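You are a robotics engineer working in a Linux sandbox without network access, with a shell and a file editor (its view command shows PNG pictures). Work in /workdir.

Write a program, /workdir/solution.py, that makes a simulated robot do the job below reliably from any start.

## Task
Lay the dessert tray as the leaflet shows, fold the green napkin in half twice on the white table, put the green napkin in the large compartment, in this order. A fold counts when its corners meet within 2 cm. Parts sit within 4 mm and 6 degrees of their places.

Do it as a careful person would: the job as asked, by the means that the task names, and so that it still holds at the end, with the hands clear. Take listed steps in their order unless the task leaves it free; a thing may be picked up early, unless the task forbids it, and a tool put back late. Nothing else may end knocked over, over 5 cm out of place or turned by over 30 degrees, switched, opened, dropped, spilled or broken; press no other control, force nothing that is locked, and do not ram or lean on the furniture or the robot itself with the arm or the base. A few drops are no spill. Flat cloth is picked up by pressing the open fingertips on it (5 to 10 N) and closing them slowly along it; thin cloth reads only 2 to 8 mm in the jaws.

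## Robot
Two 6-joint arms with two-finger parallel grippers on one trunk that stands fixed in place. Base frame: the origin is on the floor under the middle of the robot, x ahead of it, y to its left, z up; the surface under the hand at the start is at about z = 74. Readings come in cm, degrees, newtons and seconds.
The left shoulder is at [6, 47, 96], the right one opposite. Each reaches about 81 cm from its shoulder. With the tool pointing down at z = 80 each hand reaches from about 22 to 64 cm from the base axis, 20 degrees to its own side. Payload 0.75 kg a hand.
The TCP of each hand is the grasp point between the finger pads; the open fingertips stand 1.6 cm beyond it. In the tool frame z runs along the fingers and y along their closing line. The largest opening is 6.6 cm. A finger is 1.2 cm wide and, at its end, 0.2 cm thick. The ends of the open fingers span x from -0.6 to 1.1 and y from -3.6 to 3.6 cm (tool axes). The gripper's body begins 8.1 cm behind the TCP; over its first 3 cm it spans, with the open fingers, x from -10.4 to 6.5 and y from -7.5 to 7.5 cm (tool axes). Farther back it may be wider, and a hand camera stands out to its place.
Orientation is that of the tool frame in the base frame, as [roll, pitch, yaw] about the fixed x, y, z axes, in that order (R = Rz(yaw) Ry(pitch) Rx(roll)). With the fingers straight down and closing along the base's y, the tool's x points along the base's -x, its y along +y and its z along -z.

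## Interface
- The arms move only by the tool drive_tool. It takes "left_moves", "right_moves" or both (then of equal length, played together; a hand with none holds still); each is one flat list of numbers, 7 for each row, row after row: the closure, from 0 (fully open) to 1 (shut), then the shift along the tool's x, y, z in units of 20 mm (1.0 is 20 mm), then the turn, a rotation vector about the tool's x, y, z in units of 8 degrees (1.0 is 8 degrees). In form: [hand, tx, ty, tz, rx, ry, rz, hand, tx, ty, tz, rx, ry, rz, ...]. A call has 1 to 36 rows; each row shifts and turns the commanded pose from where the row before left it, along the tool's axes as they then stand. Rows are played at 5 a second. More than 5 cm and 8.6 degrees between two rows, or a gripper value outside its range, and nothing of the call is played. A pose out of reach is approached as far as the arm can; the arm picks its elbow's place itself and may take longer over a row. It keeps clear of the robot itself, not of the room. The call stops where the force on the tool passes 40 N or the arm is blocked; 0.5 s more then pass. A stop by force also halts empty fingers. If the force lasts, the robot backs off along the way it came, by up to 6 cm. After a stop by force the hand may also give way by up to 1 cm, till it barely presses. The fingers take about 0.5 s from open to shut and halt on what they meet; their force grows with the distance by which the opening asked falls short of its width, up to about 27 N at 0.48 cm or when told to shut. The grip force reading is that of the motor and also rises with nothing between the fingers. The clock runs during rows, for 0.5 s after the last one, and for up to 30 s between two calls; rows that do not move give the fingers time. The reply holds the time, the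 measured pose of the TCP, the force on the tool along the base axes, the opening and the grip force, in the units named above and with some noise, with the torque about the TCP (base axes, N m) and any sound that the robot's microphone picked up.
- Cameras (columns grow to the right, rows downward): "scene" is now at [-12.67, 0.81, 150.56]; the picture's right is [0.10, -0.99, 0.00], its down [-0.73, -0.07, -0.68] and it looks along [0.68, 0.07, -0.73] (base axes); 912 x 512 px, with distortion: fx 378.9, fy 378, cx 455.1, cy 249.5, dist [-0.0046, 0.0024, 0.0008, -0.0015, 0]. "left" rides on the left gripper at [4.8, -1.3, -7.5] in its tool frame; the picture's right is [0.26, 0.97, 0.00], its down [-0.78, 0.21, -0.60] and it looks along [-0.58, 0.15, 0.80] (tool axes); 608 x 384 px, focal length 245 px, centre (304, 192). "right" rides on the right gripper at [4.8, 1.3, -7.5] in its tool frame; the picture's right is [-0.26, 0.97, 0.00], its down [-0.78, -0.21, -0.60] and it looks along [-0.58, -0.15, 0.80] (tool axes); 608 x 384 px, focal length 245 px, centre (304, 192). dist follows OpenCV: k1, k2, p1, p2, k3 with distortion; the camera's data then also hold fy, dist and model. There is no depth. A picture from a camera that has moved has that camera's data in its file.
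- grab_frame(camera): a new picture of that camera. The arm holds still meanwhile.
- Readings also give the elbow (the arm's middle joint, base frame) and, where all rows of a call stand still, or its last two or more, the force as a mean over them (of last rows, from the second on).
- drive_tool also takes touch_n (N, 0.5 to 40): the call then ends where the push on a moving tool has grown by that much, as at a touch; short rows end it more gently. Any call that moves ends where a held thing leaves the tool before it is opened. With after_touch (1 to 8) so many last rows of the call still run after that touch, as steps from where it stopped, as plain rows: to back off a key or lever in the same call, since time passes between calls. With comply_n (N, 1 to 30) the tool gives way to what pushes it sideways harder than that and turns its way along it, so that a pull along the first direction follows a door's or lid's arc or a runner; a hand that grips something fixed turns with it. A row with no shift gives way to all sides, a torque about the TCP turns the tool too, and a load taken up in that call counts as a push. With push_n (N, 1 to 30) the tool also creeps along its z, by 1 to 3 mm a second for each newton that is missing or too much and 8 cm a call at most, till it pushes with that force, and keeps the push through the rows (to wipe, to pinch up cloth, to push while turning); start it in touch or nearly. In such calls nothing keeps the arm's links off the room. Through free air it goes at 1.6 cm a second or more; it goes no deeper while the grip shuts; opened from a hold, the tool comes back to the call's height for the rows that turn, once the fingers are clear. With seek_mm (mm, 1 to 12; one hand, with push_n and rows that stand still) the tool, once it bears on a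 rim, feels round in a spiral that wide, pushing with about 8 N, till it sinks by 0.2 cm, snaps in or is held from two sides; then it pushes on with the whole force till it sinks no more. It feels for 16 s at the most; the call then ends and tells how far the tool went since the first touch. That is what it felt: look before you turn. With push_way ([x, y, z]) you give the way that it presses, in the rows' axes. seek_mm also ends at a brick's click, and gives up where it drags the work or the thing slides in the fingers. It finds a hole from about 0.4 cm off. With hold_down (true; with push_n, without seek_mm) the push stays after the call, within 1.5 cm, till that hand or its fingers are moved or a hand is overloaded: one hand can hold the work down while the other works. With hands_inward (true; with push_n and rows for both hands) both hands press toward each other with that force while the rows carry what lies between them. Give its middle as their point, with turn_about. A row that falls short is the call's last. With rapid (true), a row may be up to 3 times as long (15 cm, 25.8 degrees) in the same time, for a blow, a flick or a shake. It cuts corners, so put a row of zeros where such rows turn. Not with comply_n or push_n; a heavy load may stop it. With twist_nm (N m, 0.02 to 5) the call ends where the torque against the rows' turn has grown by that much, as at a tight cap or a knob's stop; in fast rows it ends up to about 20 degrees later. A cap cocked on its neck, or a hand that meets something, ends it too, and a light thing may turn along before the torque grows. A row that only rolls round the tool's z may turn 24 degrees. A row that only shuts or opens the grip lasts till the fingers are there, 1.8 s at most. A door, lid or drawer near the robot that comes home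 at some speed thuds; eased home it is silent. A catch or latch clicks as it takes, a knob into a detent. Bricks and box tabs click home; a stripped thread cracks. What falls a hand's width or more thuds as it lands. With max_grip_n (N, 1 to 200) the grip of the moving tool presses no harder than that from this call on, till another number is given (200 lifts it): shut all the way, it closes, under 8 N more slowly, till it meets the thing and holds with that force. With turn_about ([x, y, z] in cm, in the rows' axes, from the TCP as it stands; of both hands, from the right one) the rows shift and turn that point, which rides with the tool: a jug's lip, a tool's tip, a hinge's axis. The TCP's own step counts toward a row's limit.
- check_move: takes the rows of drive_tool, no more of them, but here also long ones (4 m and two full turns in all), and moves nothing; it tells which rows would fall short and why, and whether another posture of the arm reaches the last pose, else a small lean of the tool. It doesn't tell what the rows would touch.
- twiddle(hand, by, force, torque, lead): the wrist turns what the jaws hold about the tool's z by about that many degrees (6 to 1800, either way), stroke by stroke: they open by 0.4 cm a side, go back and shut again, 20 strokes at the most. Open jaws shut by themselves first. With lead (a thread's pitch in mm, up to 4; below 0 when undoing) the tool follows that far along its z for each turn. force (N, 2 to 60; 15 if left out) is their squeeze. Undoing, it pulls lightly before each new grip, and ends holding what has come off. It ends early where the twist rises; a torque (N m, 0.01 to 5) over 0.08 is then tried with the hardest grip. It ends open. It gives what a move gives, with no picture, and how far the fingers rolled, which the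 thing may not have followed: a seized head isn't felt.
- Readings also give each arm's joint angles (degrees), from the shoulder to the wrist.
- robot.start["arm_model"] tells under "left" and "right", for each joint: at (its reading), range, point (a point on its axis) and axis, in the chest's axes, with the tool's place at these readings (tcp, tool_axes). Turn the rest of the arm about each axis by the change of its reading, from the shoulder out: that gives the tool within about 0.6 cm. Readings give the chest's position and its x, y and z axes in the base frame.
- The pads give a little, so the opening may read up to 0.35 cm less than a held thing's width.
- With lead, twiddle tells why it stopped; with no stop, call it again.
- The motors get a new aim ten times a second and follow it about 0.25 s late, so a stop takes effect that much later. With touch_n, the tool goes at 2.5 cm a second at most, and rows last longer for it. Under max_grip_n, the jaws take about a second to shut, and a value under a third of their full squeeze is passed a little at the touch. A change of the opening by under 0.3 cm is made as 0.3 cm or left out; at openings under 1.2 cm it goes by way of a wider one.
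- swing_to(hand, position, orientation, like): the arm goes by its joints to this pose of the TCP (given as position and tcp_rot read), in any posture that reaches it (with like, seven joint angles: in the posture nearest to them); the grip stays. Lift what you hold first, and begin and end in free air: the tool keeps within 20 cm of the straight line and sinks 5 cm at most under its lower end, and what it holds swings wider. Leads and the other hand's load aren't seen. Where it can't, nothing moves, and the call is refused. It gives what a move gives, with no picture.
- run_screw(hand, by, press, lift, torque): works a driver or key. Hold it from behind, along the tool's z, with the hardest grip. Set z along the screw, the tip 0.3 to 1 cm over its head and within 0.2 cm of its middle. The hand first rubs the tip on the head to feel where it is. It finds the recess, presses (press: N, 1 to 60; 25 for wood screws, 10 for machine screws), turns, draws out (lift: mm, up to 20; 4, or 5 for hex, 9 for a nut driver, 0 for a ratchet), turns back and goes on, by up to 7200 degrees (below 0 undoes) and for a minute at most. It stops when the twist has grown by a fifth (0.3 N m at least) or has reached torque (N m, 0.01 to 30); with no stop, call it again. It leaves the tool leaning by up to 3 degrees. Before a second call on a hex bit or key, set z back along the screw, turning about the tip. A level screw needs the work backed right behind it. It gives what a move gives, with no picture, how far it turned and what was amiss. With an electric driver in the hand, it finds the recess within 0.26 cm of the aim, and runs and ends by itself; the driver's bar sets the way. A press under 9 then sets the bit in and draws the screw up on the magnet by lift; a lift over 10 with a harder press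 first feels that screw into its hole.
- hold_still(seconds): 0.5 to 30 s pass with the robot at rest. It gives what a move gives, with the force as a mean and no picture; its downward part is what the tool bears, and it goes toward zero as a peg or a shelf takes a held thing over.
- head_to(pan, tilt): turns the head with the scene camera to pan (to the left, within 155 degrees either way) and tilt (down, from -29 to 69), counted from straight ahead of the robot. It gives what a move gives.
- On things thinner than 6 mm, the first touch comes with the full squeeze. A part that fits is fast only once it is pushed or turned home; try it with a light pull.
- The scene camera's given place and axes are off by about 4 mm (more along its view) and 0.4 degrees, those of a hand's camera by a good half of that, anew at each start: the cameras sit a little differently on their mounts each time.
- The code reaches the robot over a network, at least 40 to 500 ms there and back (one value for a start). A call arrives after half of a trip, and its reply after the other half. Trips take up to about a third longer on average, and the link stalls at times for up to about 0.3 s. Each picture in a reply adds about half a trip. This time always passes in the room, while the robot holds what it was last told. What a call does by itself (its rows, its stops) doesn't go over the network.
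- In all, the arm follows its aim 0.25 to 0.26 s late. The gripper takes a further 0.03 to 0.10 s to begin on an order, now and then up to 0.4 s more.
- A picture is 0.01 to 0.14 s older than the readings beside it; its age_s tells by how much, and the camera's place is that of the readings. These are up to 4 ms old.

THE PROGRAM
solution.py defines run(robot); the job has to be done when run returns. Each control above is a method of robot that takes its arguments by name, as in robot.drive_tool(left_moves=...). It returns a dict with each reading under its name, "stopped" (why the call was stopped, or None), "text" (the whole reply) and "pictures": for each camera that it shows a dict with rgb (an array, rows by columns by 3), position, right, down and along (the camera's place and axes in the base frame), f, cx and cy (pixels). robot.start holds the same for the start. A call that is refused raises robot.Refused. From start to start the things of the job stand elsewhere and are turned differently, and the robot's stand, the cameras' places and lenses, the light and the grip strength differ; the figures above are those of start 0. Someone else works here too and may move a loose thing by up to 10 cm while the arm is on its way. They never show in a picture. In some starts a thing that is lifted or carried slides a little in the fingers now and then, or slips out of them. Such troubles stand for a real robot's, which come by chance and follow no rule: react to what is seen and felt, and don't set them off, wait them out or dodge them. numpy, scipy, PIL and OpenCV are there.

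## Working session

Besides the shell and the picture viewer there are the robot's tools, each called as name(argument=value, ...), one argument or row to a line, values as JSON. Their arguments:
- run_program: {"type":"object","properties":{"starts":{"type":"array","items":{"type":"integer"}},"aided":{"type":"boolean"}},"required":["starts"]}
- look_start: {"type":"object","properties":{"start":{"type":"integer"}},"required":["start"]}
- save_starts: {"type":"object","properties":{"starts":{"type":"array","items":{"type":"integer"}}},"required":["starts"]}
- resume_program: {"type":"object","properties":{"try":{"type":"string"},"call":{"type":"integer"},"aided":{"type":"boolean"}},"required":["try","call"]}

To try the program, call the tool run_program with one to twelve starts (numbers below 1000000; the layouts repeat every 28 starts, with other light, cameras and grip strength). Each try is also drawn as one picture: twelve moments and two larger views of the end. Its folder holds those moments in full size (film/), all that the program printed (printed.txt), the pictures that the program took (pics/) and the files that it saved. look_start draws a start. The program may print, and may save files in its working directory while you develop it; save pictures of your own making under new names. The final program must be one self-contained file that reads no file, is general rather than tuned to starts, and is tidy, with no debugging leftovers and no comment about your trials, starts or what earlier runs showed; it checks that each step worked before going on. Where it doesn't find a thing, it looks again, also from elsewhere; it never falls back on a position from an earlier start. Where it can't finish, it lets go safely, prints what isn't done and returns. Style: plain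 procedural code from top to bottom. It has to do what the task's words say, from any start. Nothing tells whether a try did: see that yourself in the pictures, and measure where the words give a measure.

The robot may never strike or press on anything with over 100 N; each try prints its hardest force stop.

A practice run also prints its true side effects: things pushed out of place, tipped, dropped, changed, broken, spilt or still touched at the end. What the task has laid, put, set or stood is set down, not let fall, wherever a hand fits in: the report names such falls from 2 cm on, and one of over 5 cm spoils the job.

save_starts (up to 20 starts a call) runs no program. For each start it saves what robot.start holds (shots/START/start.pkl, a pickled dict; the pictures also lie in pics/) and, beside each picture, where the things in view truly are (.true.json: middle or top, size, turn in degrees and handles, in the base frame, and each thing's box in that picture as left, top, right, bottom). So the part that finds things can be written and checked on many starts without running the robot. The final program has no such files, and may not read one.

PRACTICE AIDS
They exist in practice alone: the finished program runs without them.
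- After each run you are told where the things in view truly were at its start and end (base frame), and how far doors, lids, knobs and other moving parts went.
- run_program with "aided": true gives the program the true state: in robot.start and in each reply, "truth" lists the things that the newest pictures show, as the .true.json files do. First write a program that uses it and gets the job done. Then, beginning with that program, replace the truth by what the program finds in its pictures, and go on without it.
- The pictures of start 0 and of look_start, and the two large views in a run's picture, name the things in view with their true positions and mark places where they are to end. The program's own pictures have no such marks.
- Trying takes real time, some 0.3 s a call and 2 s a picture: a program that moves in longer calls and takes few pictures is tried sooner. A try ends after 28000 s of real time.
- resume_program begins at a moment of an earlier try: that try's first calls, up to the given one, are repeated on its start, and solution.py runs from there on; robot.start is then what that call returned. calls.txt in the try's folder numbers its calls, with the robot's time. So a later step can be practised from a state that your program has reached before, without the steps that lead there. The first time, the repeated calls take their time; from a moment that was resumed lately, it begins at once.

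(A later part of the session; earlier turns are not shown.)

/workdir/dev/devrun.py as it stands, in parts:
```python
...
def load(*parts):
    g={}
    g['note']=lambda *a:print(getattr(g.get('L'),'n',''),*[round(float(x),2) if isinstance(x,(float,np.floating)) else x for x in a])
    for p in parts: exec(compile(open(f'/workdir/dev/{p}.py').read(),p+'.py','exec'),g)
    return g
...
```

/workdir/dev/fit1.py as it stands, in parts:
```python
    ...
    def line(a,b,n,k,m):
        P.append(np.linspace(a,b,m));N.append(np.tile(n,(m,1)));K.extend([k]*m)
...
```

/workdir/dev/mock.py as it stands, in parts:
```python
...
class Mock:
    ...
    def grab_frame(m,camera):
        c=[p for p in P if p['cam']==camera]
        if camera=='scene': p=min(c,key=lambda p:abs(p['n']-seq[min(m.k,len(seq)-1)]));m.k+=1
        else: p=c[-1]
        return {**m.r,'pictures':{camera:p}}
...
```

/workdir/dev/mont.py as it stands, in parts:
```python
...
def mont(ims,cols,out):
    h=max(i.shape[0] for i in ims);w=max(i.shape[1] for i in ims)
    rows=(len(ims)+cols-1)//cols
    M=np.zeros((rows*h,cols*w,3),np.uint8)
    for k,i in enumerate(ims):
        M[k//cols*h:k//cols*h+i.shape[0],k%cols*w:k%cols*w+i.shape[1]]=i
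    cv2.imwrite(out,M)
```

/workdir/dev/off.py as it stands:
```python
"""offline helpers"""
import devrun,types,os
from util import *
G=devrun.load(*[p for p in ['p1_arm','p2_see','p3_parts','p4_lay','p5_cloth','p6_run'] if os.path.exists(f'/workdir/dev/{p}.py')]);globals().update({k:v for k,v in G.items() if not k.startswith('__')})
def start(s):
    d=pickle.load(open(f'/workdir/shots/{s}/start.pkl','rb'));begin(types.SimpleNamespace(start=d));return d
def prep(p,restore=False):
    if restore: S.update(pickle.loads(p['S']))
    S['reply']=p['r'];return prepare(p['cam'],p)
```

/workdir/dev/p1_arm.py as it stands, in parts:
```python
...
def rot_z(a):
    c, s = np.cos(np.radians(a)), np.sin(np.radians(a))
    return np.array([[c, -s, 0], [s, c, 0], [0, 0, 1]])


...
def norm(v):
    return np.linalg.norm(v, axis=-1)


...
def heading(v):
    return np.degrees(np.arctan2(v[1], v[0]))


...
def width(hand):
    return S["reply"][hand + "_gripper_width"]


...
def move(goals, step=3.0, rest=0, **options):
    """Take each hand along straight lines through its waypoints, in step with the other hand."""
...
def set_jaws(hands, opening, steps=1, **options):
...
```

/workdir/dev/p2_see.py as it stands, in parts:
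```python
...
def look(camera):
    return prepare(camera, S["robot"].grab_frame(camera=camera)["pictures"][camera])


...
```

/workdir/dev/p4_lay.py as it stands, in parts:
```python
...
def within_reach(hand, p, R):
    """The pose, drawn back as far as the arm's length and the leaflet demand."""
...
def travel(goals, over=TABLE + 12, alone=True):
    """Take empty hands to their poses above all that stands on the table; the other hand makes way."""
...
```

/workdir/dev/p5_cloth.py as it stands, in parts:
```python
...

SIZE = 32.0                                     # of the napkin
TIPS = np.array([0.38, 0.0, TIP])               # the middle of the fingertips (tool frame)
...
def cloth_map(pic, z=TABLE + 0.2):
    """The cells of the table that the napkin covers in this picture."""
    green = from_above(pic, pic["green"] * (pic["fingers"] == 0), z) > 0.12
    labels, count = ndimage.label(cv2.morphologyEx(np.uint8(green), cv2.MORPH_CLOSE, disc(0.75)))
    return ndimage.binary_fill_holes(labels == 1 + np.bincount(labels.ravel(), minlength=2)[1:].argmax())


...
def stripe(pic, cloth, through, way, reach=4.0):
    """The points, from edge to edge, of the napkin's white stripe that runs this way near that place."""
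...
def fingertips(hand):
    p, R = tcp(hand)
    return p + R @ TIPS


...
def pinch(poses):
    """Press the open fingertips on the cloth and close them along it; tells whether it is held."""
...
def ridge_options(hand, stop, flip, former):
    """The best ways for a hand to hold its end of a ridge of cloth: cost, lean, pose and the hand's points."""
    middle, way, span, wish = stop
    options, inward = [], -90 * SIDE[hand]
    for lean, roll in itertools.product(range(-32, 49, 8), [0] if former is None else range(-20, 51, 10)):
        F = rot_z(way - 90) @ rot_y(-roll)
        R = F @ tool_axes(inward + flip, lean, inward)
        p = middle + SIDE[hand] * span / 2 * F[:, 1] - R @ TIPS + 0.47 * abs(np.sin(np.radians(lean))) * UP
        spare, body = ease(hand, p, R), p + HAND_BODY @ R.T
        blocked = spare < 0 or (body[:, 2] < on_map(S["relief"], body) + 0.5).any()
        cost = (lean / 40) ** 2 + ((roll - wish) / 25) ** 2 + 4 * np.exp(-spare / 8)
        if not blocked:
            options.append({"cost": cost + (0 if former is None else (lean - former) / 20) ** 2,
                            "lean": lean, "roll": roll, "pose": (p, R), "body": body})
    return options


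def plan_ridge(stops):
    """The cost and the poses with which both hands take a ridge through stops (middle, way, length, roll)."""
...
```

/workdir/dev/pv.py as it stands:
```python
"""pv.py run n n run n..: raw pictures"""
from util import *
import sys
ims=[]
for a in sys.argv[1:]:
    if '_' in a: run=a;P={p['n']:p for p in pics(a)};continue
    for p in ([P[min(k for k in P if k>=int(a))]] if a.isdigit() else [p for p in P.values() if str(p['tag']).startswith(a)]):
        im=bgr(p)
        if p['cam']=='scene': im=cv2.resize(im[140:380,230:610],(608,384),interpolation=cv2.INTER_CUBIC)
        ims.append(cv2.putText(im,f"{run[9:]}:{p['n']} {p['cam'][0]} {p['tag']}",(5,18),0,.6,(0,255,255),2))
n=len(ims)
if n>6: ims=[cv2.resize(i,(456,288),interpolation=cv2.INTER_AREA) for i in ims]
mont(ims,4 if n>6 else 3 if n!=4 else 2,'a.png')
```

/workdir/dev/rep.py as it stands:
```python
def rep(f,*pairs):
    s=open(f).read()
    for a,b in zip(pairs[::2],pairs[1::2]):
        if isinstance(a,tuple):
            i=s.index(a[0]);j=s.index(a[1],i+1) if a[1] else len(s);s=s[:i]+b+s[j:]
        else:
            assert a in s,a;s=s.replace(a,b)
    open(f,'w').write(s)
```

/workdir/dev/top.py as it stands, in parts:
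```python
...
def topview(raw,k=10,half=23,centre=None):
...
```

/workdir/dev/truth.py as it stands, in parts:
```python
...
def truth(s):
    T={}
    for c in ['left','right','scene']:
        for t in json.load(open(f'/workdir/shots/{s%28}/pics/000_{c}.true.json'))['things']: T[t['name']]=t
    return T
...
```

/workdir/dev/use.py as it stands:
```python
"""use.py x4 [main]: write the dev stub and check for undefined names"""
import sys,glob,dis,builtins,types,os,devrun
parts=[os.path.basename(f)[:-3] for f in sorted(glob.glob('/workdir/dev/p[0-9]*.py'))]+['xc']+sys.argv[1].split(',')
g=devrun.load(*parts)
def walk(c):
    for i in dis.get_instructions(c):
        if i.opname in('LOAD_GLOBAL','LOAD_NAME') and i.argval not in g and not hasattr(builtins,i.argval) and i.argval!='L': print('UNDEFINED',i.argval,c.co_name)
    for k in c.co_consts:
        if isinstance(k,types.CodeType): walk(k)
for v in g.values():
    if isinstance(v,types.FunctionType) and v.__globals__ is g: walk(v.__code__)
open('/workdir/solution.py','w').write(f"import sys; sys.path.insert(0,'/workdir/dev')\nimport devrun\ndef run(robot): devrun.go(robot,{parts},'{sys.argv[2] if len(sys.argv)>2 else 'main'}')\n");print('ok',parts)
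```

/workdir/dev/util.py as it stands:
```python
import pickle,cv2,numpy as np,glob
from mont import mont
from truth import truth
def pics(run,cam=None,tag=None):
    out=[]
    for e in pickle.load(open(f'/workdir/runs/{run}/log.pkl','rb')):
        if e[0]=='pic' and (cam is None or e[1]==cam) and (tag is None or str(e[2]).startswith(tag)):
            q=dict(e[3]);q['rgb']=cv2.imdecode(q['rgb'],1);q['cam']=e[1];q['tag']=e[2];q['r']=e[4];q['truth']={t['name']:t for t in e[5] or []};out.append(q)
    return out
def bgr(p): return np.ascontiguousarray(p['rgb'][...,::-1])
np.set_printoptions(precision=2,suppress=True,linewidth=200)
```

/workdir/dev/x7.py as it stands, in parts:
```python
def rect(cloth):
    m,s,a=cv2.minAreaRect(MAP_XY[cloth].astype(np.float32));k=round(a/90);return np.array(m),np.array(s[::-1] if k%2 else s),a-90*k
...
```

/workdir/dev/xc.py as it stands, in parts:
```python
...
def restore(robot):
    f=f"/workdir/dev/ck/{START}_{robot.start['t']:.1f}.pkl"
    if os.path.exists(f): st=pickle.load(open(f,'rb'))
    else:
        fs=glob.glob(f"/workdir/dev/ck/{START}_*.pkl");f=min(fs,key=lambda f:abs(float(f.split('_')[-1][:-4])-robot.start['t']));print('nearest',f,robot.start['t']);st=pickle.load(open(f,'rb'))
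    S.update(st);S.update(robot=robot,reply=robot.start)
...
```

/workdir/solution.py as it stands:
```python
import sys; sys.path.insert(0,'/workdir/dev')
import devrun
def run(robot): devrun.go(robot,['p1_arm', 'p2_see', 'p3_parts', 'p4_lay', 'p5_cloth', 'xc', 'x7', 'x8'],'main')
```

View /workdir/dev/a.png

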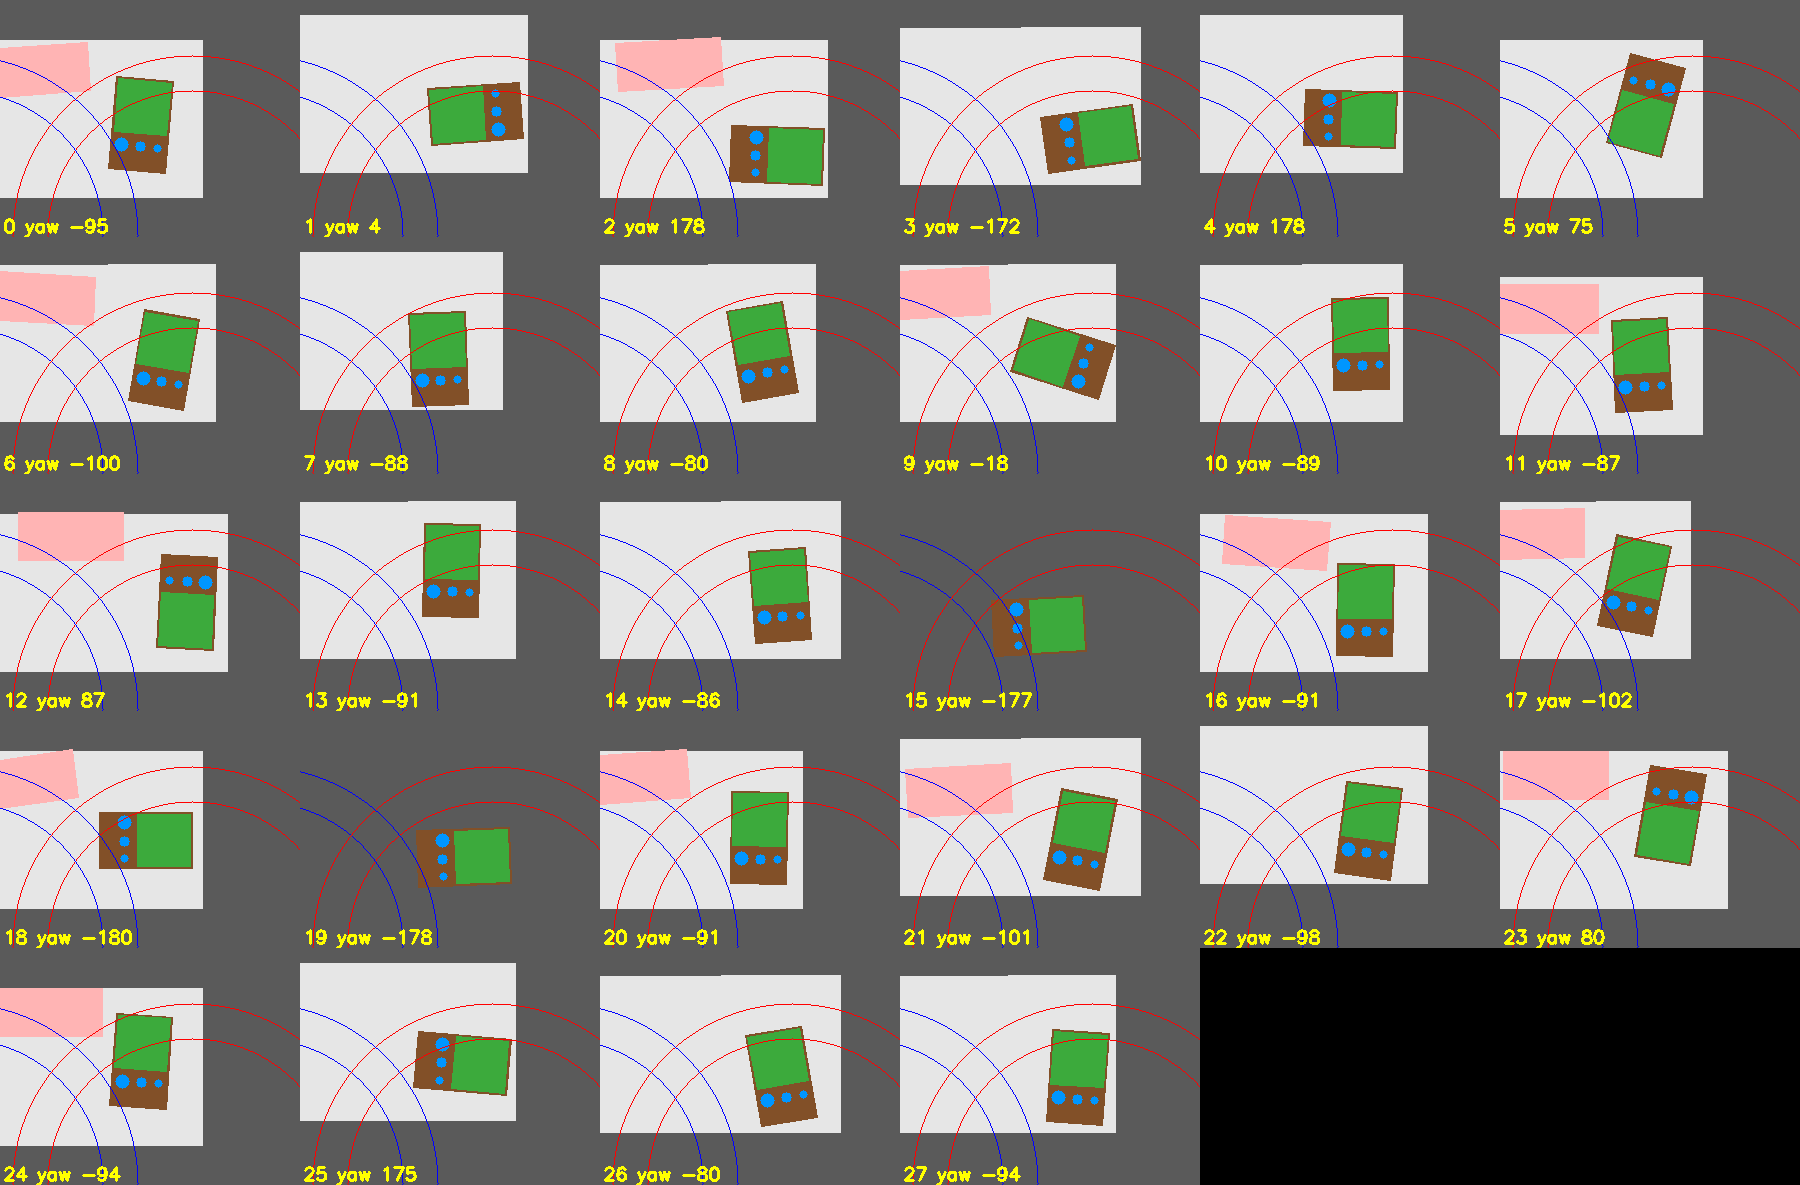

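```bash
cd /workdir/dev; python - <<'E'
from rep import rep
rep('p5_cloth.py',"SIZE = 32.0 ","SIZE = 33.0 ","range(-20, 51, 10)):","range(-50, 51, 10)):")
E
cat > x9.py <<'E'
def corners(cam='scene'):
    S['robot'].grab_frame(camera=cam);return np.array(L.truth[NAPKIN]['own_corners'])
def rel(tag,inward):
    L.tag=tag;C=corners();L.tag='';D=(C-(fingertips('right')+fingertips('left'))/2*[1,1,0])@rot_z(inward);note(tag,' along',D[:,0].round(1),'aside',D[:,1].round(1),'z',(D[:,2]-TABLE).round(1),width('left'),width('right'))
def main(robot):
    restore(robot)
    pic=look('scene');cloth=cloth_map(pic);m,s,a=rect(cloth);line=stripe(pic,cloth,m,a)
    spots = [line[abs(norm(line - tip) - inset).argmin()] for tip, inset in zip(line[[0, -1]], (1.8,3.8))]
    middle, start, span = np.mean(spots, axis=0), heading(spots[1] - spots[0]), norm(spots[1] - spots[0])
    long=[(27,17),(26,15.2),(22,14.1),(16,13.3),(11,12),(6,9),(2,5),(0,1.5)]
    short=[(21,17),(21,15),(19,13.8),(11,13),(6,10),(2,5.5),(0,1.5)]
    V=[('long',long,65,-1,(53,-2),0,.3),('longs',long,65,-1,(53,-2),0,1.0),('short',short,65,-1,(51,-1),0,.3),('back',long,65,1,(34,7),0,.3),('backroll',long,65,1,(34,7),40,.3)]
    stops=[(at(middle, TABLE), start, span, 0),(at(middle, TABLE + 13), start + 10, span + .3, 0)]
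    for name,path,way,sense,end,roll,st in V:
        o=sense*rot_z(way-90)[:2,0];P=[(at(np.array(end)+a*o,TABLE+z),way,span+st,roll) for a,z in path]
        stops+=[(at(np.array(end)+14*o,TABLE+17),way,span+st,roll)]+P
    cost,poses=plan_ridge(stops);note(cost)
    C0=corners();note(C0.tolist(),spots)
    pinch({hand: poses[hand][0] for hand in SIDE});note((corners()-C0).tolist())
    move({hand: poses[hand][1:2] for hand in SIDE}, step=1.5)
    for k,(name,path,way,sense,*_) in enumerate(V):
        k=2+9*k;inw=way-90*sense
        move({hand: poses[hand][k:k+2] for hand in SIDE}, step=2, rest=4);rel('h'+name,inw)
        move({hand: poses[hand][k+2:k+9] for hand in SIDE}, step=1.5, rest=1);rel('d'+name,inw)
E
python use.py x7,x9; python mock.py 3 022_start3 1 | tail -20
```

```text
ok ['p1_arm', 'p2_see', 'p3_parts', 'p4_lay', 'p5_cloth', 'xc', 'x7', 'x9']
nearest /workdir/dev/ck/3_205.4.pkl 0.0
1 88.28
2 [[56.7, 10.4, 74.1], [50.6, 3.6, 74.6], [45.9, 7.7, 76.0], [56.3, 22.3, 74.1]] [array([36.5 ,  3.96]), array([47.41,  3.82])]
11 PINCH left yaw 0 lean 16 f [0. 0.] [-0.31  0.33 -1.11] w 0.2
12 PINCH right yaw 0 lean 48 f [0. 0.] [-0.27  0.03 -0.75] w 0.2
13 [[0.0, 0.0, 0.0], [0.0, 0.0, 0.0], [0.0, 0.0, 0.0], [0.0, 0.0, 0.0]]
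16 hlong  along [-25.3 -22.6 -16.6 -19.9] aside [-12.8  -4.   -5.8 -23.4] z [0.1 0.6 2.  0.1] 0.2 0.2
18 dlong  along [ 1.9  4.5 10.5  7.3] aside [-12.7  -4.   -5.7 -23.3] z [0.1 0.6 2.  0.1] 0.2 0.2
20 hlongs  along [-25.2 -22.5 -16.6 -19.8] aside [-12.7  -4.   -5.7 -23.3] z [0.1 0.6 2.  0.1] 0.2 0.2
22 dlongs  along [ 1.8  4.5 10.4  7.2] aside [-12.8  -4.1  -5.8 -23.5] z [0.1 0.6 2.  0.1] 0.2 0.2
24 hshort  along [-21.4 -18.7 -12.8 -16. ] aside [-12.8  -4.1  -5.8 -23.4] z [0.1 0.6 2.  0.1] 0.2 0.2
26 dshort  along [-5.1 -2.5  3.5  0.3] aside [-12.5  -3.8  -5.5 -23.2] z [0.1 0.6 2.  0.1] 0.2 0.2
28 hback  along [ -7.   -9.6 -15.6 -12.4] aside [12.7  4.   5.7 23.4] z [0.1 0.6 2.  0.1] 0.2 0.2
31 dback  along [ 5.   2.3 -3.7 -0.4] aside [12.6  3.8  5.6 23.2] z [0.1 0.6 2.  0.1] 0.2 0.2
33 hbackroll  along [ -6.5  -9.1 -15.1 -11.9] aside [13.   4.3  6.  23.7] z [0.1 0.6 2.  0.1] 0.2 0.2
35 dbackroll  along [19.3 16.6 10.6 13.9] aside [12.4  3.7  5.4 23. ] z [0.1 0.6 2.  0.1] 0.2 0.2
real 3
```

```bash
cd /workdir/dev; python - <<'E'
import pickle,numpy as np
np.set_printoptions(precision=1,suppress=True,linewidth=200)
for e in pickle.load(open('/tmp/m_start3/log.pkl','rb')):
    if e[0]=='drive_tool' and e[4]>24: print(e[4],len(e[1]['left_moves'])//7,np.array(e[3]['left_position']),np.array(e[3]['right_position']),np.array(e[3]['left_tcp_rot']),np.array(e[3]['right_tcp_rot']))
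E
```

```text
25 35 [48.8  6.3 92.6] [44.3 -4.2 93.5] [-156.3  -10.1 -125.1] [-165.4   22.2 -105.1]
27 13 [59.1  1.1 88.6] [54.7 -9.7 88.9] [-138.    -6.8 -128.8] [-156.9   18.  -102. ]
29 36 [48.4  6.6 93.5] [43.6 -3.6 94.9] [-133.   -17.5 -141.1] [-136.4   11.  -101.1]
30 1 [48.4  6.6 93.5] [43.6 -3.6 94.9] [-133.   -17.5 -141.1] [-136.4   11.  -101.1]
32 13 [58.1  1.1 89.8] [53.6 -9.1 88.3] [-127.    -9.4 -137.2] [-127.     8.7  -92.9]
34 24 [35.2 13.6 74.5] [31.7  2.2 77.8] [-158.4  -25.6 -131.9] [-157.    13.6 -104.9]
```

```bash
cd /workdir/dev; python - <<'E'
from rep import rep
rep('x9.py',"(19,13.8),(11,13)","(19,13.8),(15,13.4),(11,13)")
E
python use.py x7,x9
```

```text
ok ['p1_arm', 'p2_see', 'p3_parts', 'p4_lay', 'p5_cloth', 'xc', 'x7', 'x9']
```

resume_program(
  try="020_start3",
  call=99,
  aided=true,
)

```text
start 3: the program ran to its end; ended at 329 s after 34 calls; force stops 0; side effects: dt napkin is still touched; picture: runs/028_start3/film.png
truly, at the start (base frame, cm): dessert tray middle [44.5, -46.2, 75.0], turned -172.0 degrees; mousse glass middle [37.2, -13.5, 77.2], turned -76.0 degrees; cherry middle [57.5, 0.5, 75.0], turned -68.0 degrees; cream jug middle [52.5, -15.9, 76.5], turned -86.0 degrees; jug lid middle [45.6, -8.8, 75.3], turned -26.0 degrees; macaron middle [54.4, -5.7, 75.0], turned -67.0 degrees; small spoon middle [35.8, -2.4, 74.5], turned 69.0 degrees; green napkin middle [51.3, 13.0, 76.2], its own corners [[56.7, 10.4, 74.1], [50.6, 3.6, 74.6], [45.9, 7.7, 76.0], [56.3, 22.3, 74.1]], 21% lying open; white table top [57.5, -5.0, 74.0], turned -90.0 degrees; large compartment top [45.5, -53.4, 74.5], turned -172.0 degrees
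truly, at the end (base frame, cm): dessert tray middle [44.3, -46.0, 75.0], turned -172.0 degrees; mousse glass middle [50.0, -36.6, 77.8], turned -100.0 degrees; jug lid middle [50.0, -30.8, 76.1], turned -50.0 degrees; small spoon middle [44.3, -30.4, 76.0], turned 37.0 degrees; green napkin middle [40.0, 5.1, 74.8], its own corners [[50.8, 7.8, 74.1], [50.9, 7.6, 74.1], [48.2, 10.9, 74.1], [50.0, 7.2, 74.1]], 23% lying open; white table top [57.5, -5.0, 74.0], turned -90.0 degrees
```

```bash
cd /workdir/dev; cat ../runs/028_start3/out.txt; python pv.py 028_start3 h d
```

```text
1 88.9
2 [[46.7, -12.8, 74.1], [49.6, -13.5, 74.1], [51.3, 19.8, 74.2], [50.6, 19.7, 74.1]] [array([36.5 ,  3.96]), array([47.41,  3.82])]
11 PINCH left yaw 0 lean 16 f [6.5 6.9] [-0.01 -0.08  0.13] w 0.24
12 PINCH right yaw 0 lean 48 f [3.4 5. ] [ 0.39  0.53 -0.09] w 0.24
13 [[0.29999999999999716, 2.200000000000001, 0.0], [0.3999999999999986, 2.5, 0.0], [-1.3999999999999986, -2.1999999999999993, 0.29999999999999716], [-1.8999999999999986, -1.3000000000000007, 0.0]]
16 hlong  along [-0.1 -1.8  3.2  1.3] aside [-5.7 -6.3 -8.2 -5.9] z [2.3 2.1 4.5 2.4] 0.24 0.24
18 dlong  along [11.7 11.6 10.8 12.4] aside [-6.7 -6.8 -8.1 -5.8] z [0.4 0.1 0.5 0.3] 0.24 0.24
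20 hlongs  along [ 1.8 -1.   3.3  1.7] aside [-6.1 -6.3 -7.5 -5.4] z [2.1 1.8 4.1 2.1] 0.24 0.24
22 dlongs  along [11.8 11.6 10.5 12.1] aside [-7.7 -7.6 -9.1 -6.8] z [0.4 0.1 0.4 0.3] 0.24 0.24
24 hshort  along [ 1.5 -1.5  3.   1.5] aside [-6.2 -6.2 -7.6 -5.4] z [1.7 1.5 3.8 1.9] 0.24 0.24
26 dshort  along [12.2 11.9 10.6 12.5] aside [-7.6 -7.3 -9.1 -6.5] z [0.4 0.1 0.5 0.3] 0.24 0.24
28 hback  along [ 1.9  3.  -1.2 -0.3] aside [6.6 6.3 7.7 5.4] z [1.9 1.9 3.1 1.5] 0.24 0.24
30 dback  along [13.1 13.9  9.5 12.8] aside [8.7 8.2 9.8 7.2] z [0.1 0.1 0.1 0.1] 0.24 0.24
32 hbackroll  along [ 1.7  3.3 -1.4  0.2] aside [6.9 6.6 8.  6.2] z [1.6 1.7 2.9 1.2] 0.24 0.24
34 dbackroll  along [14.2 14.4 10.6 13.8] aside [7.4 7.2 9.1 6.5] z [0.1 0.1 0.1 0.1] 0.24 0.24
real 420
```

View /workdir/dev/a.png

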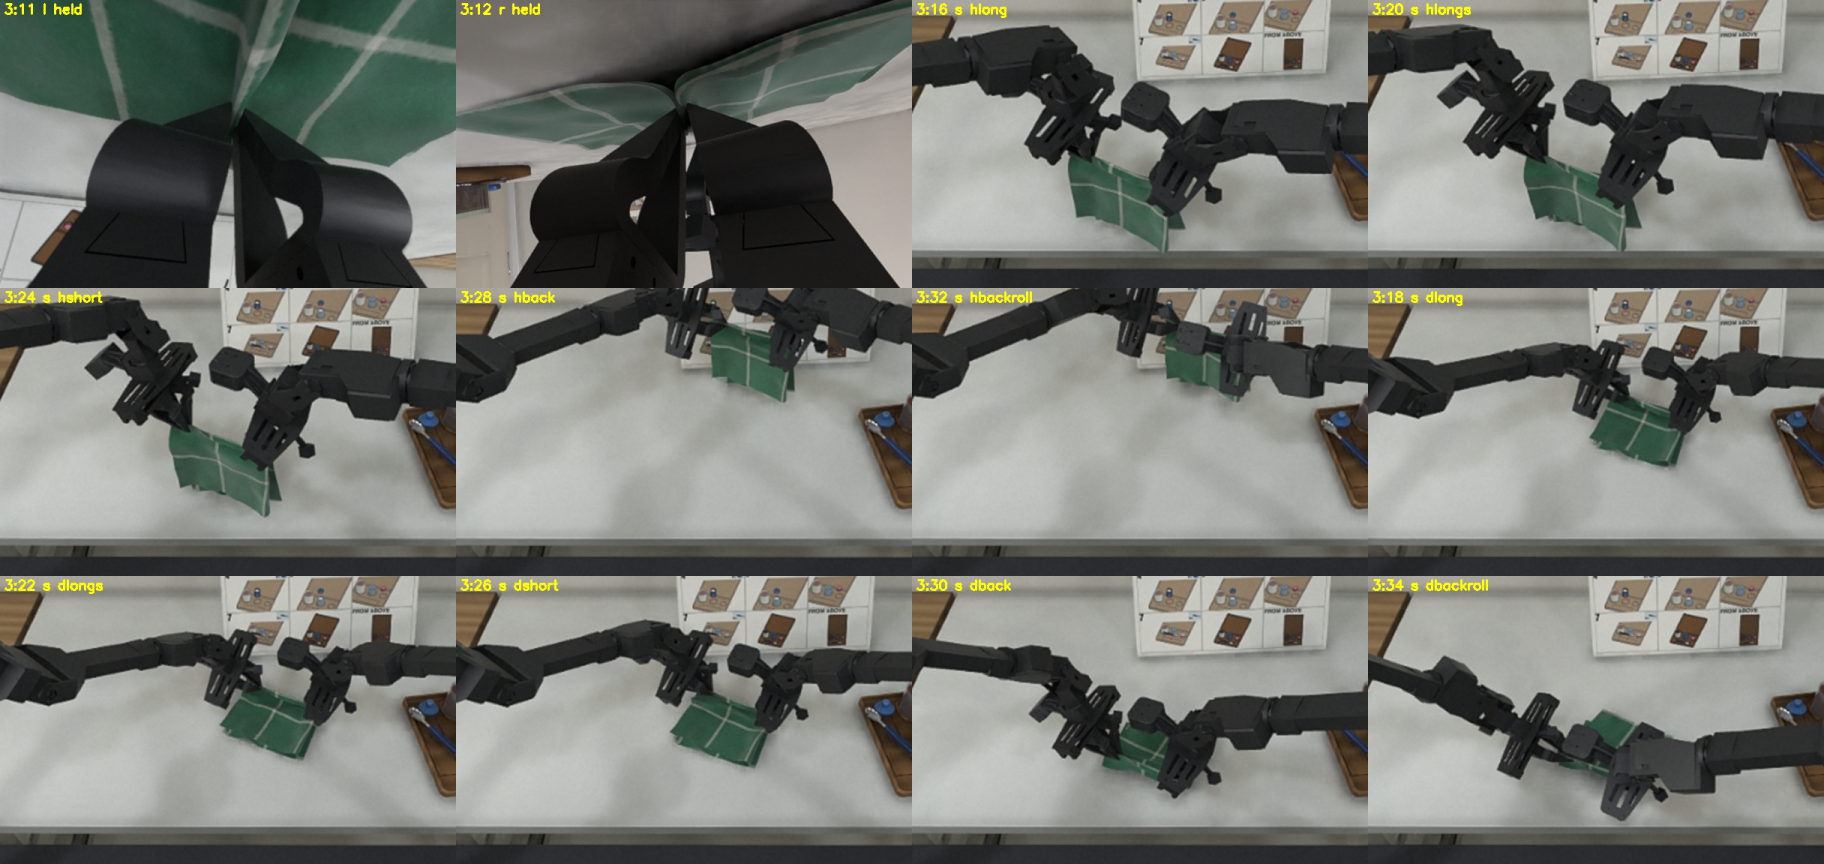

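```bash
cd /workdir/dev; cat >> x9.py <<'E'
def main(robot):
    restore(robot)
    pic=look('scene');cloth=cloth_map(pic);m,s,a=rect(cloth);line=stripe(pic,cloth,m,a)
    spots = [line[abs(norm(line - tip) - inset).argmin()] for tip, inset in zip(line[[0, -1]], (1.8,3.3))]
    middle, start, span = np.mean(spots, axis=0), heading(spots[1] - spots[0]), norm(spots[1] - spots[0])
    stops=[(at(middle, TABLE), start, span, 0),(at(middle, TABLE + 7), start, span + .3, 0),(at(middle, TABLE + 13), start, span + .3, 0),(at(middle, TABLE + 18), start+10, span + .3, 0),(at(middle, TABLE + 18), 70, span + .3, 0),(at(middle, TABLE + 18), 70, span + 1.3, 0)]
    cost,P=plan_ridge(stops);poses={h:P[h][0] for h in SIDE}
    for hand in poses: S["closure"][hand] = 1 - PINCH / OPENING
    travel({hand: within_reach(hand, p + 7 * UP - 2 * R[:, 2], R) for hand, (p, R) in poses.items()}, alone=False)
    move({hand: [(p + 0.8 * UP, R)] for hand, (p, R) in poses.items()}, step=1.5, rest=1)
    move({hand: [(p - 0.5 * UP, R)] for hand, (p, R) in poses.items()}, step=0.5, rest=1)
    L.tag='a';C0=corners('left')
    for o in (4,2.7,1.4,0):
        set_jaws(SIDE,o);note(o,(corners('left')-C0).round(1).tolist(),fingertips('left'),fingertips('right'))
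    for k in range(1,6):
        move({h:[P[h][k]] for h in SIDE},step=1.5,rest=2);L.tag='a';corners('left');rel('a' if k>3 else '',stops[k][1]+90);note(norm(fingertips('left')-fingertips('right')),span,S['reply']['left_force'],S['reply']['right_force'])
E
python use.py x7,x9
```

```text
ok ['p1_arm', 'p2_see', 'p3_parts', 'p4_lay', 'p5_cloth', 'xc', 'x7', 'x9']
```

resume_program(
  try="020_start3",
  call=99,
  aided=true,
)

```text
start 3: the program ran to its end; ended at 282 s after 28 calls; force stops 0; side effects: dt napkin is still touched; picture: runs/029_start3/film.png
truly, at the start (base frame, cm): dessert tray middle [44.5, -46.2, 75.0], turned -172.0 degrees; mousse glass middle [37.2, -13.5, 77.2], turned -76.0 degrees; cherry middle [57.5, 0.5, 75.0], turned -68.0 degrees; cream jug middle [52.5, -15.9, 76.5], turned -86.0 degrees; jug lid middle [45.6, -8.8, 75.3], turned -26.0 degrees; macaron middle [54.4, -5.7, 75.0], turned -67.0 degrees; small spoon middle [35.8, -2.4, 74.5], turned 69.0 degrees; green napkin middle [51.3, 13.0, 76.2], its own corners [[56.7, 10.4, 74.1], [50.6, 3.6, 74.6], [45.9, 7.7, 76.0], [56.3, 22.3, 74.1]], 21% lying open; white table top [57.5, -5.0, 74.0], turned -90.0 degrees; large compartment top [45.5, -53.4, 74.5], turned -172.0 degrees
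truly, at the end (base frame, cm): dessert tray middle [44.3, -46.0, 75.0], turned -172.0 degrees; mousse glass middle [50.0, -36.6, 77.8], turned -100.0 degrees; cream jug middle [42.8, -37.8, 77.6], turned -109.0 degrees; jug lid middle [50.0, -30.8, 76.1], turned -50.0 degrees; macaron middle [36.1, -38.6, 75.6], turned -92.0 degrees; small spoon middle [44.3, -30.4, 76.0], turned 37.0 degrees; green napkin middle [44.7, 7.9, 84.2], its own corners [[44.8, 11.8, 76.1], [46.7, 9.9, 76.9], [43.8, 15.3, 79.4], [44.1, 13.5, 77.0]], 10% lying open; white table top [57.5, -5.0, 74.0], turned -90.0 degrees; large compartment top [45.4, -53.1, 74.5], turned -172.0 degrees; dessert tray leaflet middle [76.5, -10.0, 87.3], turned -87.0 degrees
```

```bash
cd /workdir/dev; cat ../runs/029_start3/out.txt; python pv.py 029_start3 a
```

```text
7 4 [[-0.6, 0.2, 0.0], [-0.6, 0.1, 0.0], [0.3, -0.8, 0.0], [0.4, -0.8, 0.0]] [48.02  3.81 74.31] [36.77  4.3  74.3 ]
9 2.7 [[-0.5, 0.8, 0.0], [-0.5, 0.8, 0.0], [0.6, -1.5, 0.0], [0.6, -1.3, 0.0]] [48.03  3.8  74.31] [36.79  4.3  74.3 ]
11 1.4 [[-0.9, 1.2, 0.0], [-0.8, 1.3, 0.0], [0.8, -2.0, 0.1], [0.7, -1.6, 0.0]] [48.    3.73 74.29] [36.82  4.3  74.29]
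13 0 [[-0.8, 1.4, 0.0], [-0.7, 1.6, 0.0], [0.7, -1.9, 0.1], [0.7, -1.6, 0.0]] [48.08  3.71 74.39] [36.83  4.33 74.26]
16   along [-12.9 -13.   11.7  11.9] aside [-4.9 -7.9 -9.2 -8.4] z [0.1 0.1 0.3 0.1] 0.22 0.41
16 11.34 11.41 [12.9, -17.6, -5.6] [6.0, 17.3, -7.6]
19   along [-5.8 -6.3  4.7  3.9] aside [ -5.   -7.6 -10.1  -9.1] z [0.1 0.1 0.4 0.2] 0.22 0.41
19 11.5 11.41 [0.4, -2.7, -7.9] [1.6, -1.3, -7.4]
22   along [ 0.3 -2.7  2.8  1.5] aside [ -6.7  -7.4 -10.4  -7.9] z [2.4 2.8 5.1 2.9] 0.22 0.41
22 11.45 11.41 [-2.7, 0.8, -8.1] [6.4, 17.3, -2.8]
25 a  along [-0.2 -3.7  3.   0.6] aside [-6.6 -7.  -9.6 -8. ] z [2.4 3.4 5.5 3.1] 0.22 0.41
25 11.39 11.41 [13.2, -20.2, -0.8] [-8.7, -6.4, -1.2]
  STOP 26 main>move>follow>drive stopped in row 4 (right hand): the held thing left the tool; the commanded pose is now the measured one
28 a  along [ 1.1 -1.7  3.5  1.6] aside [ -8.4  -7.2 -10.5  -9.3] z [2.3 2.9 5.5 3. ] 0.22 0.0
28 13.46 11.41 [-2.6, 2.8, -1.9] [-2.8, -3.6, -1.7]
real 112
```

View /workdir/dev/a.png

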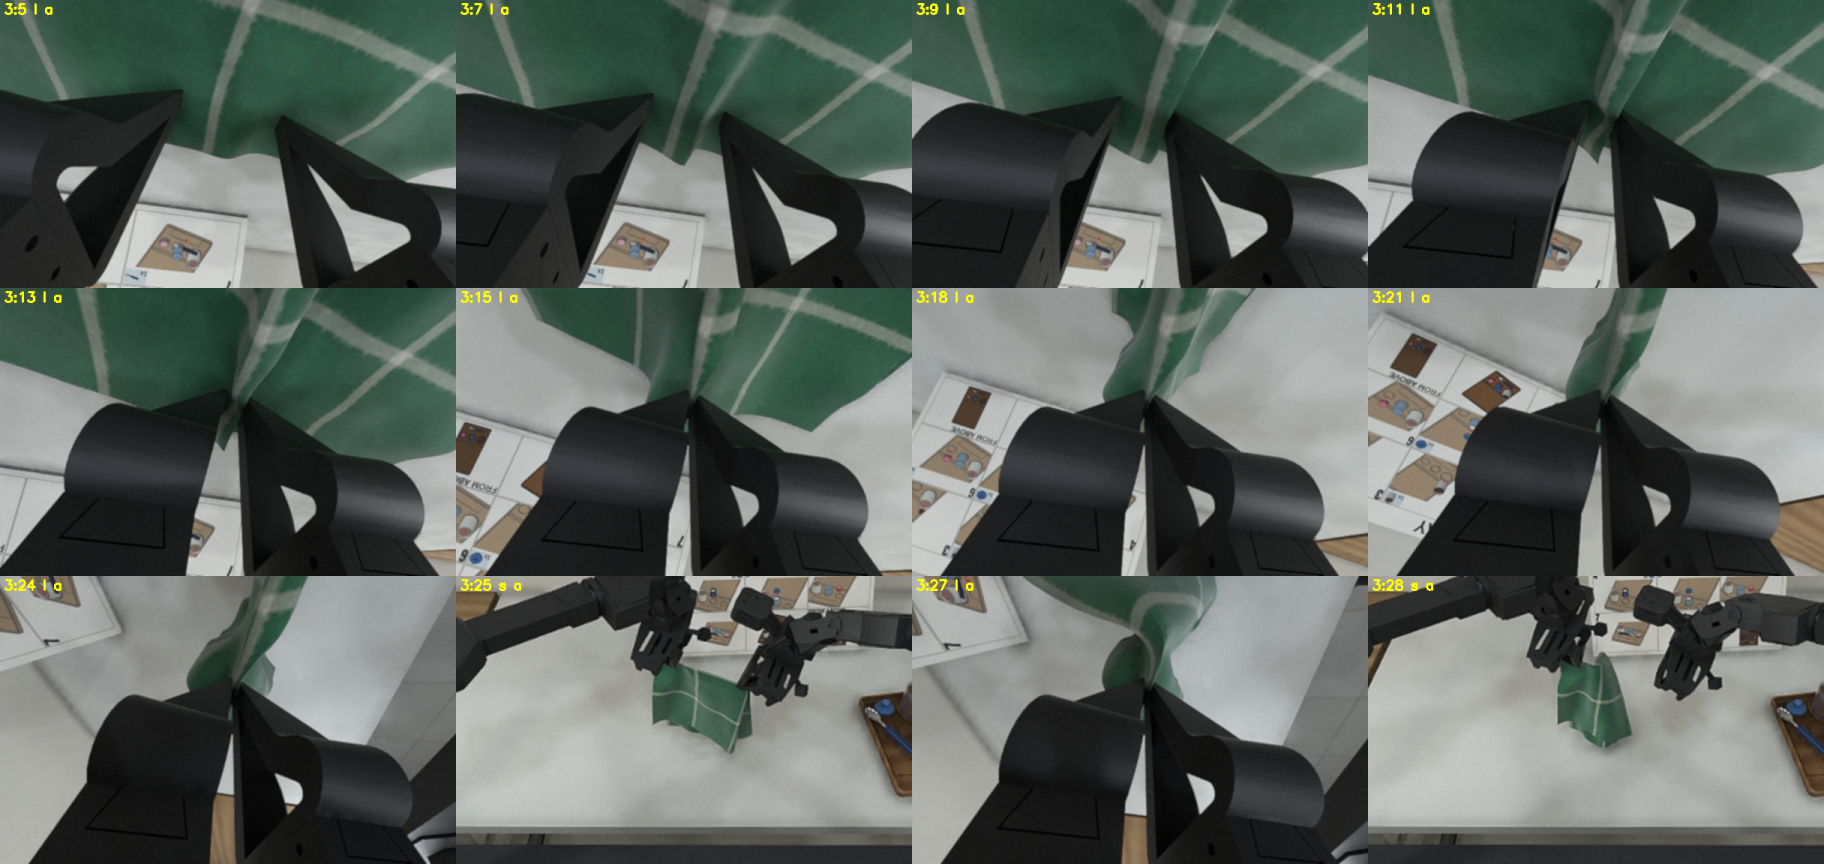

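```bash
cd /workdir/dev; cat > t25.py <<'E'
from top import *
ims=[]
for p in pics('028_start3')[:4]:
    if p['n']==2: continue
    im,to,q=topview(p,15,20,np.array([43,3.15]))
    C=np.array(p['truth'][NAPKIN]['own_corners'])
    cv2.circle(im,to((C[1]+C[2])/2),3,(0,0,255),-1)
    for s in ((36.5,3.96),(47.41,3.82)): cv2.circle(im,to(s),3,(255,0,0),-1)
    ims.append(im)
mont(ims,3,'a.png')
E
python t25.py
```

```text
(no output)
```

View /workdir/dev/a.png

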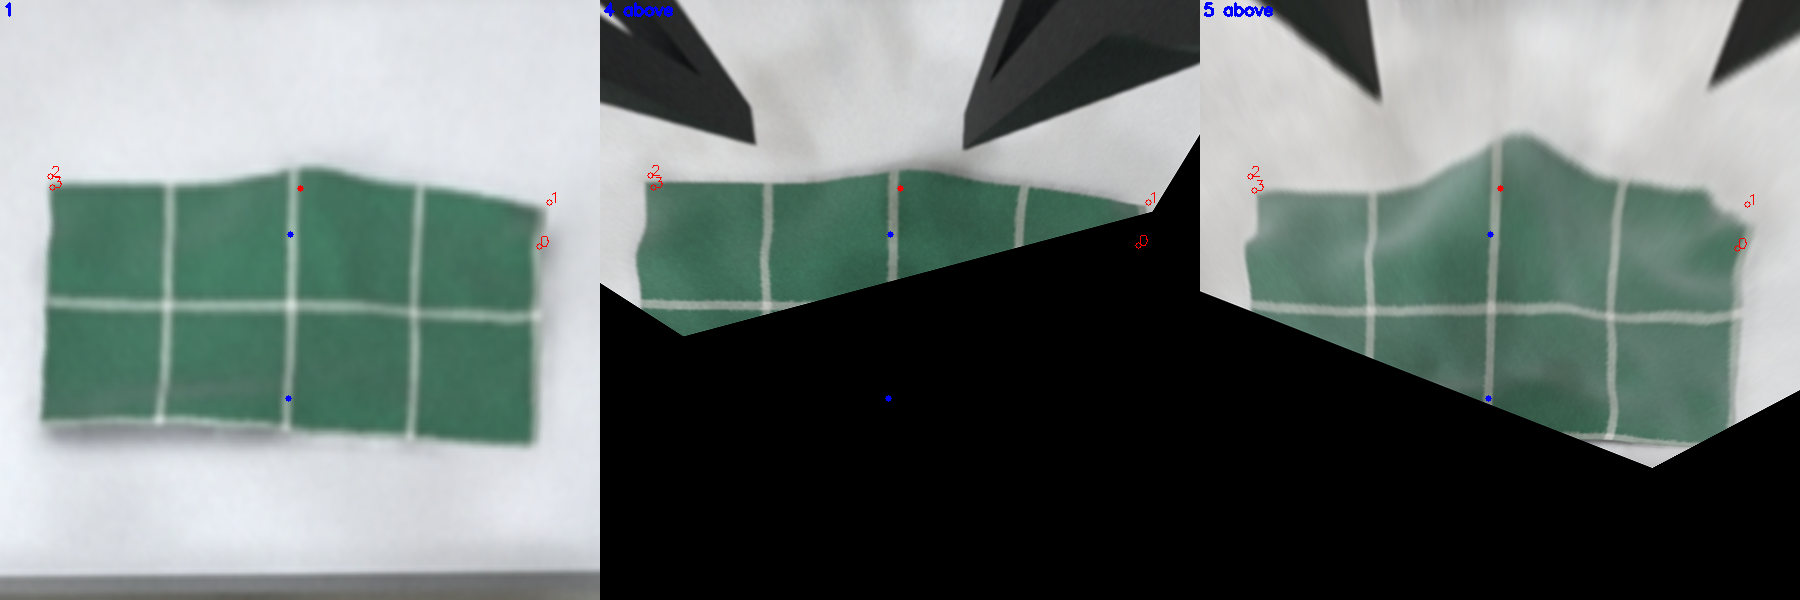

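```bash
cd /workdir/dev; grep -n "def before_leaflet" -A4 p3_parts.py; grep -n "def find_leaflet" -A22 p3_parts.py; grep -n "def begin" -A16 p*.py; python - <<'E'
import pickle,glob
for f in sorted(glob.glob('cal/*.pkl')):
    d=pickle.load(open(f,'rb'));print(f,list(d) if f.endswith('/0.pkl') else '',round(d['edge'],1),d['leaflet'].round())
E
```

```text
239:def before_leaflet(points):
240-    """How far points lie in front of the leaflet's lower edge or to its side."""
241-    local = (points[..., :2] - S["leaflet"][:2]) @ rot_z(S["leaflet"][2])[:2, :2]
242-    return np.maximum(-local[..., 0], abs(local[..., 1]) - 21 - 0.3 * np.maximum(local[..., 0], 0))
243-
224:def find_leaflet(pic):
225-    """The middle and heading of the leaflet's lower edge, from the pattern of its brown drawings."""
226-    ink = np.clip(pic["warm"], 0, 0.8) - np.log(pic["light"] + 0.06) * (pic["warm"] > 0.2)
227-    size = pic["lens"][0, 0] / 110
228-    spots = cv2.GaussianBlur(ink, (0, 0), 1.5 * size) - cv2.GaussianBlur(ink, (0, 0), 5 * size)
229-    feet = np.stack(np.mgrid[48:88:0.5, -30:50:0.5, TABLE:TABLE + 1], -1).reshape(-1, 1, 3)
230-    best = 0.2, None
231-    for facing in range(-24, 25):
232-        seen = sample(spots, project(pic, feet + DRAWINGS @ (rot_z(facing) @ rot_y(28)).T))
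233-        scores = seen[:, :3].min(1) / 2 + seen.mean(1)
234-        if scores.max() > best[0]:
235-            best = scores.max(), at(feet[scores.argmax(), 0], facing)
236-    return best[1]
237-
238-
239-def before_leaflet(points):
240-    """How far points lie in front of the leaflet's lower edge or to its side."""
241-    local = (points[..., :2] - S["leaflet"][:2]) @ rot_z(S["leaflet"][2])[:2, :2]
242-    return np.maximum(-local[..., 0], abs(local[..., 1]) - 21 - 0.3 * np.maximum(local[..., 0], 0))
243-
244-
245-def on_tray(place):
246-    return (abs(in_tray(place)[:2]) < TRAY_HALF).all()
p3_parts.py:331:def begin(robot):
p3_parts.py-332-    S.clear()
p3_parts.py-333-    S.update(robot=robot, reply=robot.start, mount={}, lead={}, closure={}, parts={}, error={"scene": np.zeros(6)},
p3_parts.py-334-             white={camera: np.float32([180, 180, 180]) for camera in ("scene", *SIDE)})
p3_parts.py-335-    for hand in SIDE:
p3_parts.py-336-        S["lead"][hand], S["closure"][hand], S["error"][hand] = np.zeros(6), 0.0, NO_ERROR
p3_parts.py-337-        (p, R), shot = tcp(hand), robot.start["pictures"][hand]
p3_parts.py-338-        S["mount"][hand] = R.T @ (np.array(shot["position"]) - p), R.T @ given_axes(shot)
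cal/0.pkl ['error', 'edge', 'leaflet', 'tray', 'white'] 21.8 [62. 14.  6.]
cal/10.pkl  25.0 [67. 19.  1.]
cal/11.pkl  21.8 [62. 12.  2.]
cal/12.pkl  22.2 [66.  1.  1.]
cal/13.pkl  24.8 [68.  9. -4.]
cal/15.pkl  25.2 [69. 18.  0.]
cal/17.pkl  25.0 [66. 17.  3.]
cal/19.pkl  25.0 [67. 10.  1.]
cal/2.pkl  22.2 [65.  1.  6.]
cal/23.pkl  22.0 [64.  6.  0.]
cal/25.pkl  29.5 [74.  8.  0.]
cal/27.pkl  25.5 [70.  1.  2.]
cal/3.pkl  25.0 [ 67. -11.   4.]
cal/4.pkl  30.0 [70.  8.  6.]
cal/5.pkl  21.5 [58. 14.  4.]
cal/7.pkl  30.2 [72. 10.  6.]
```

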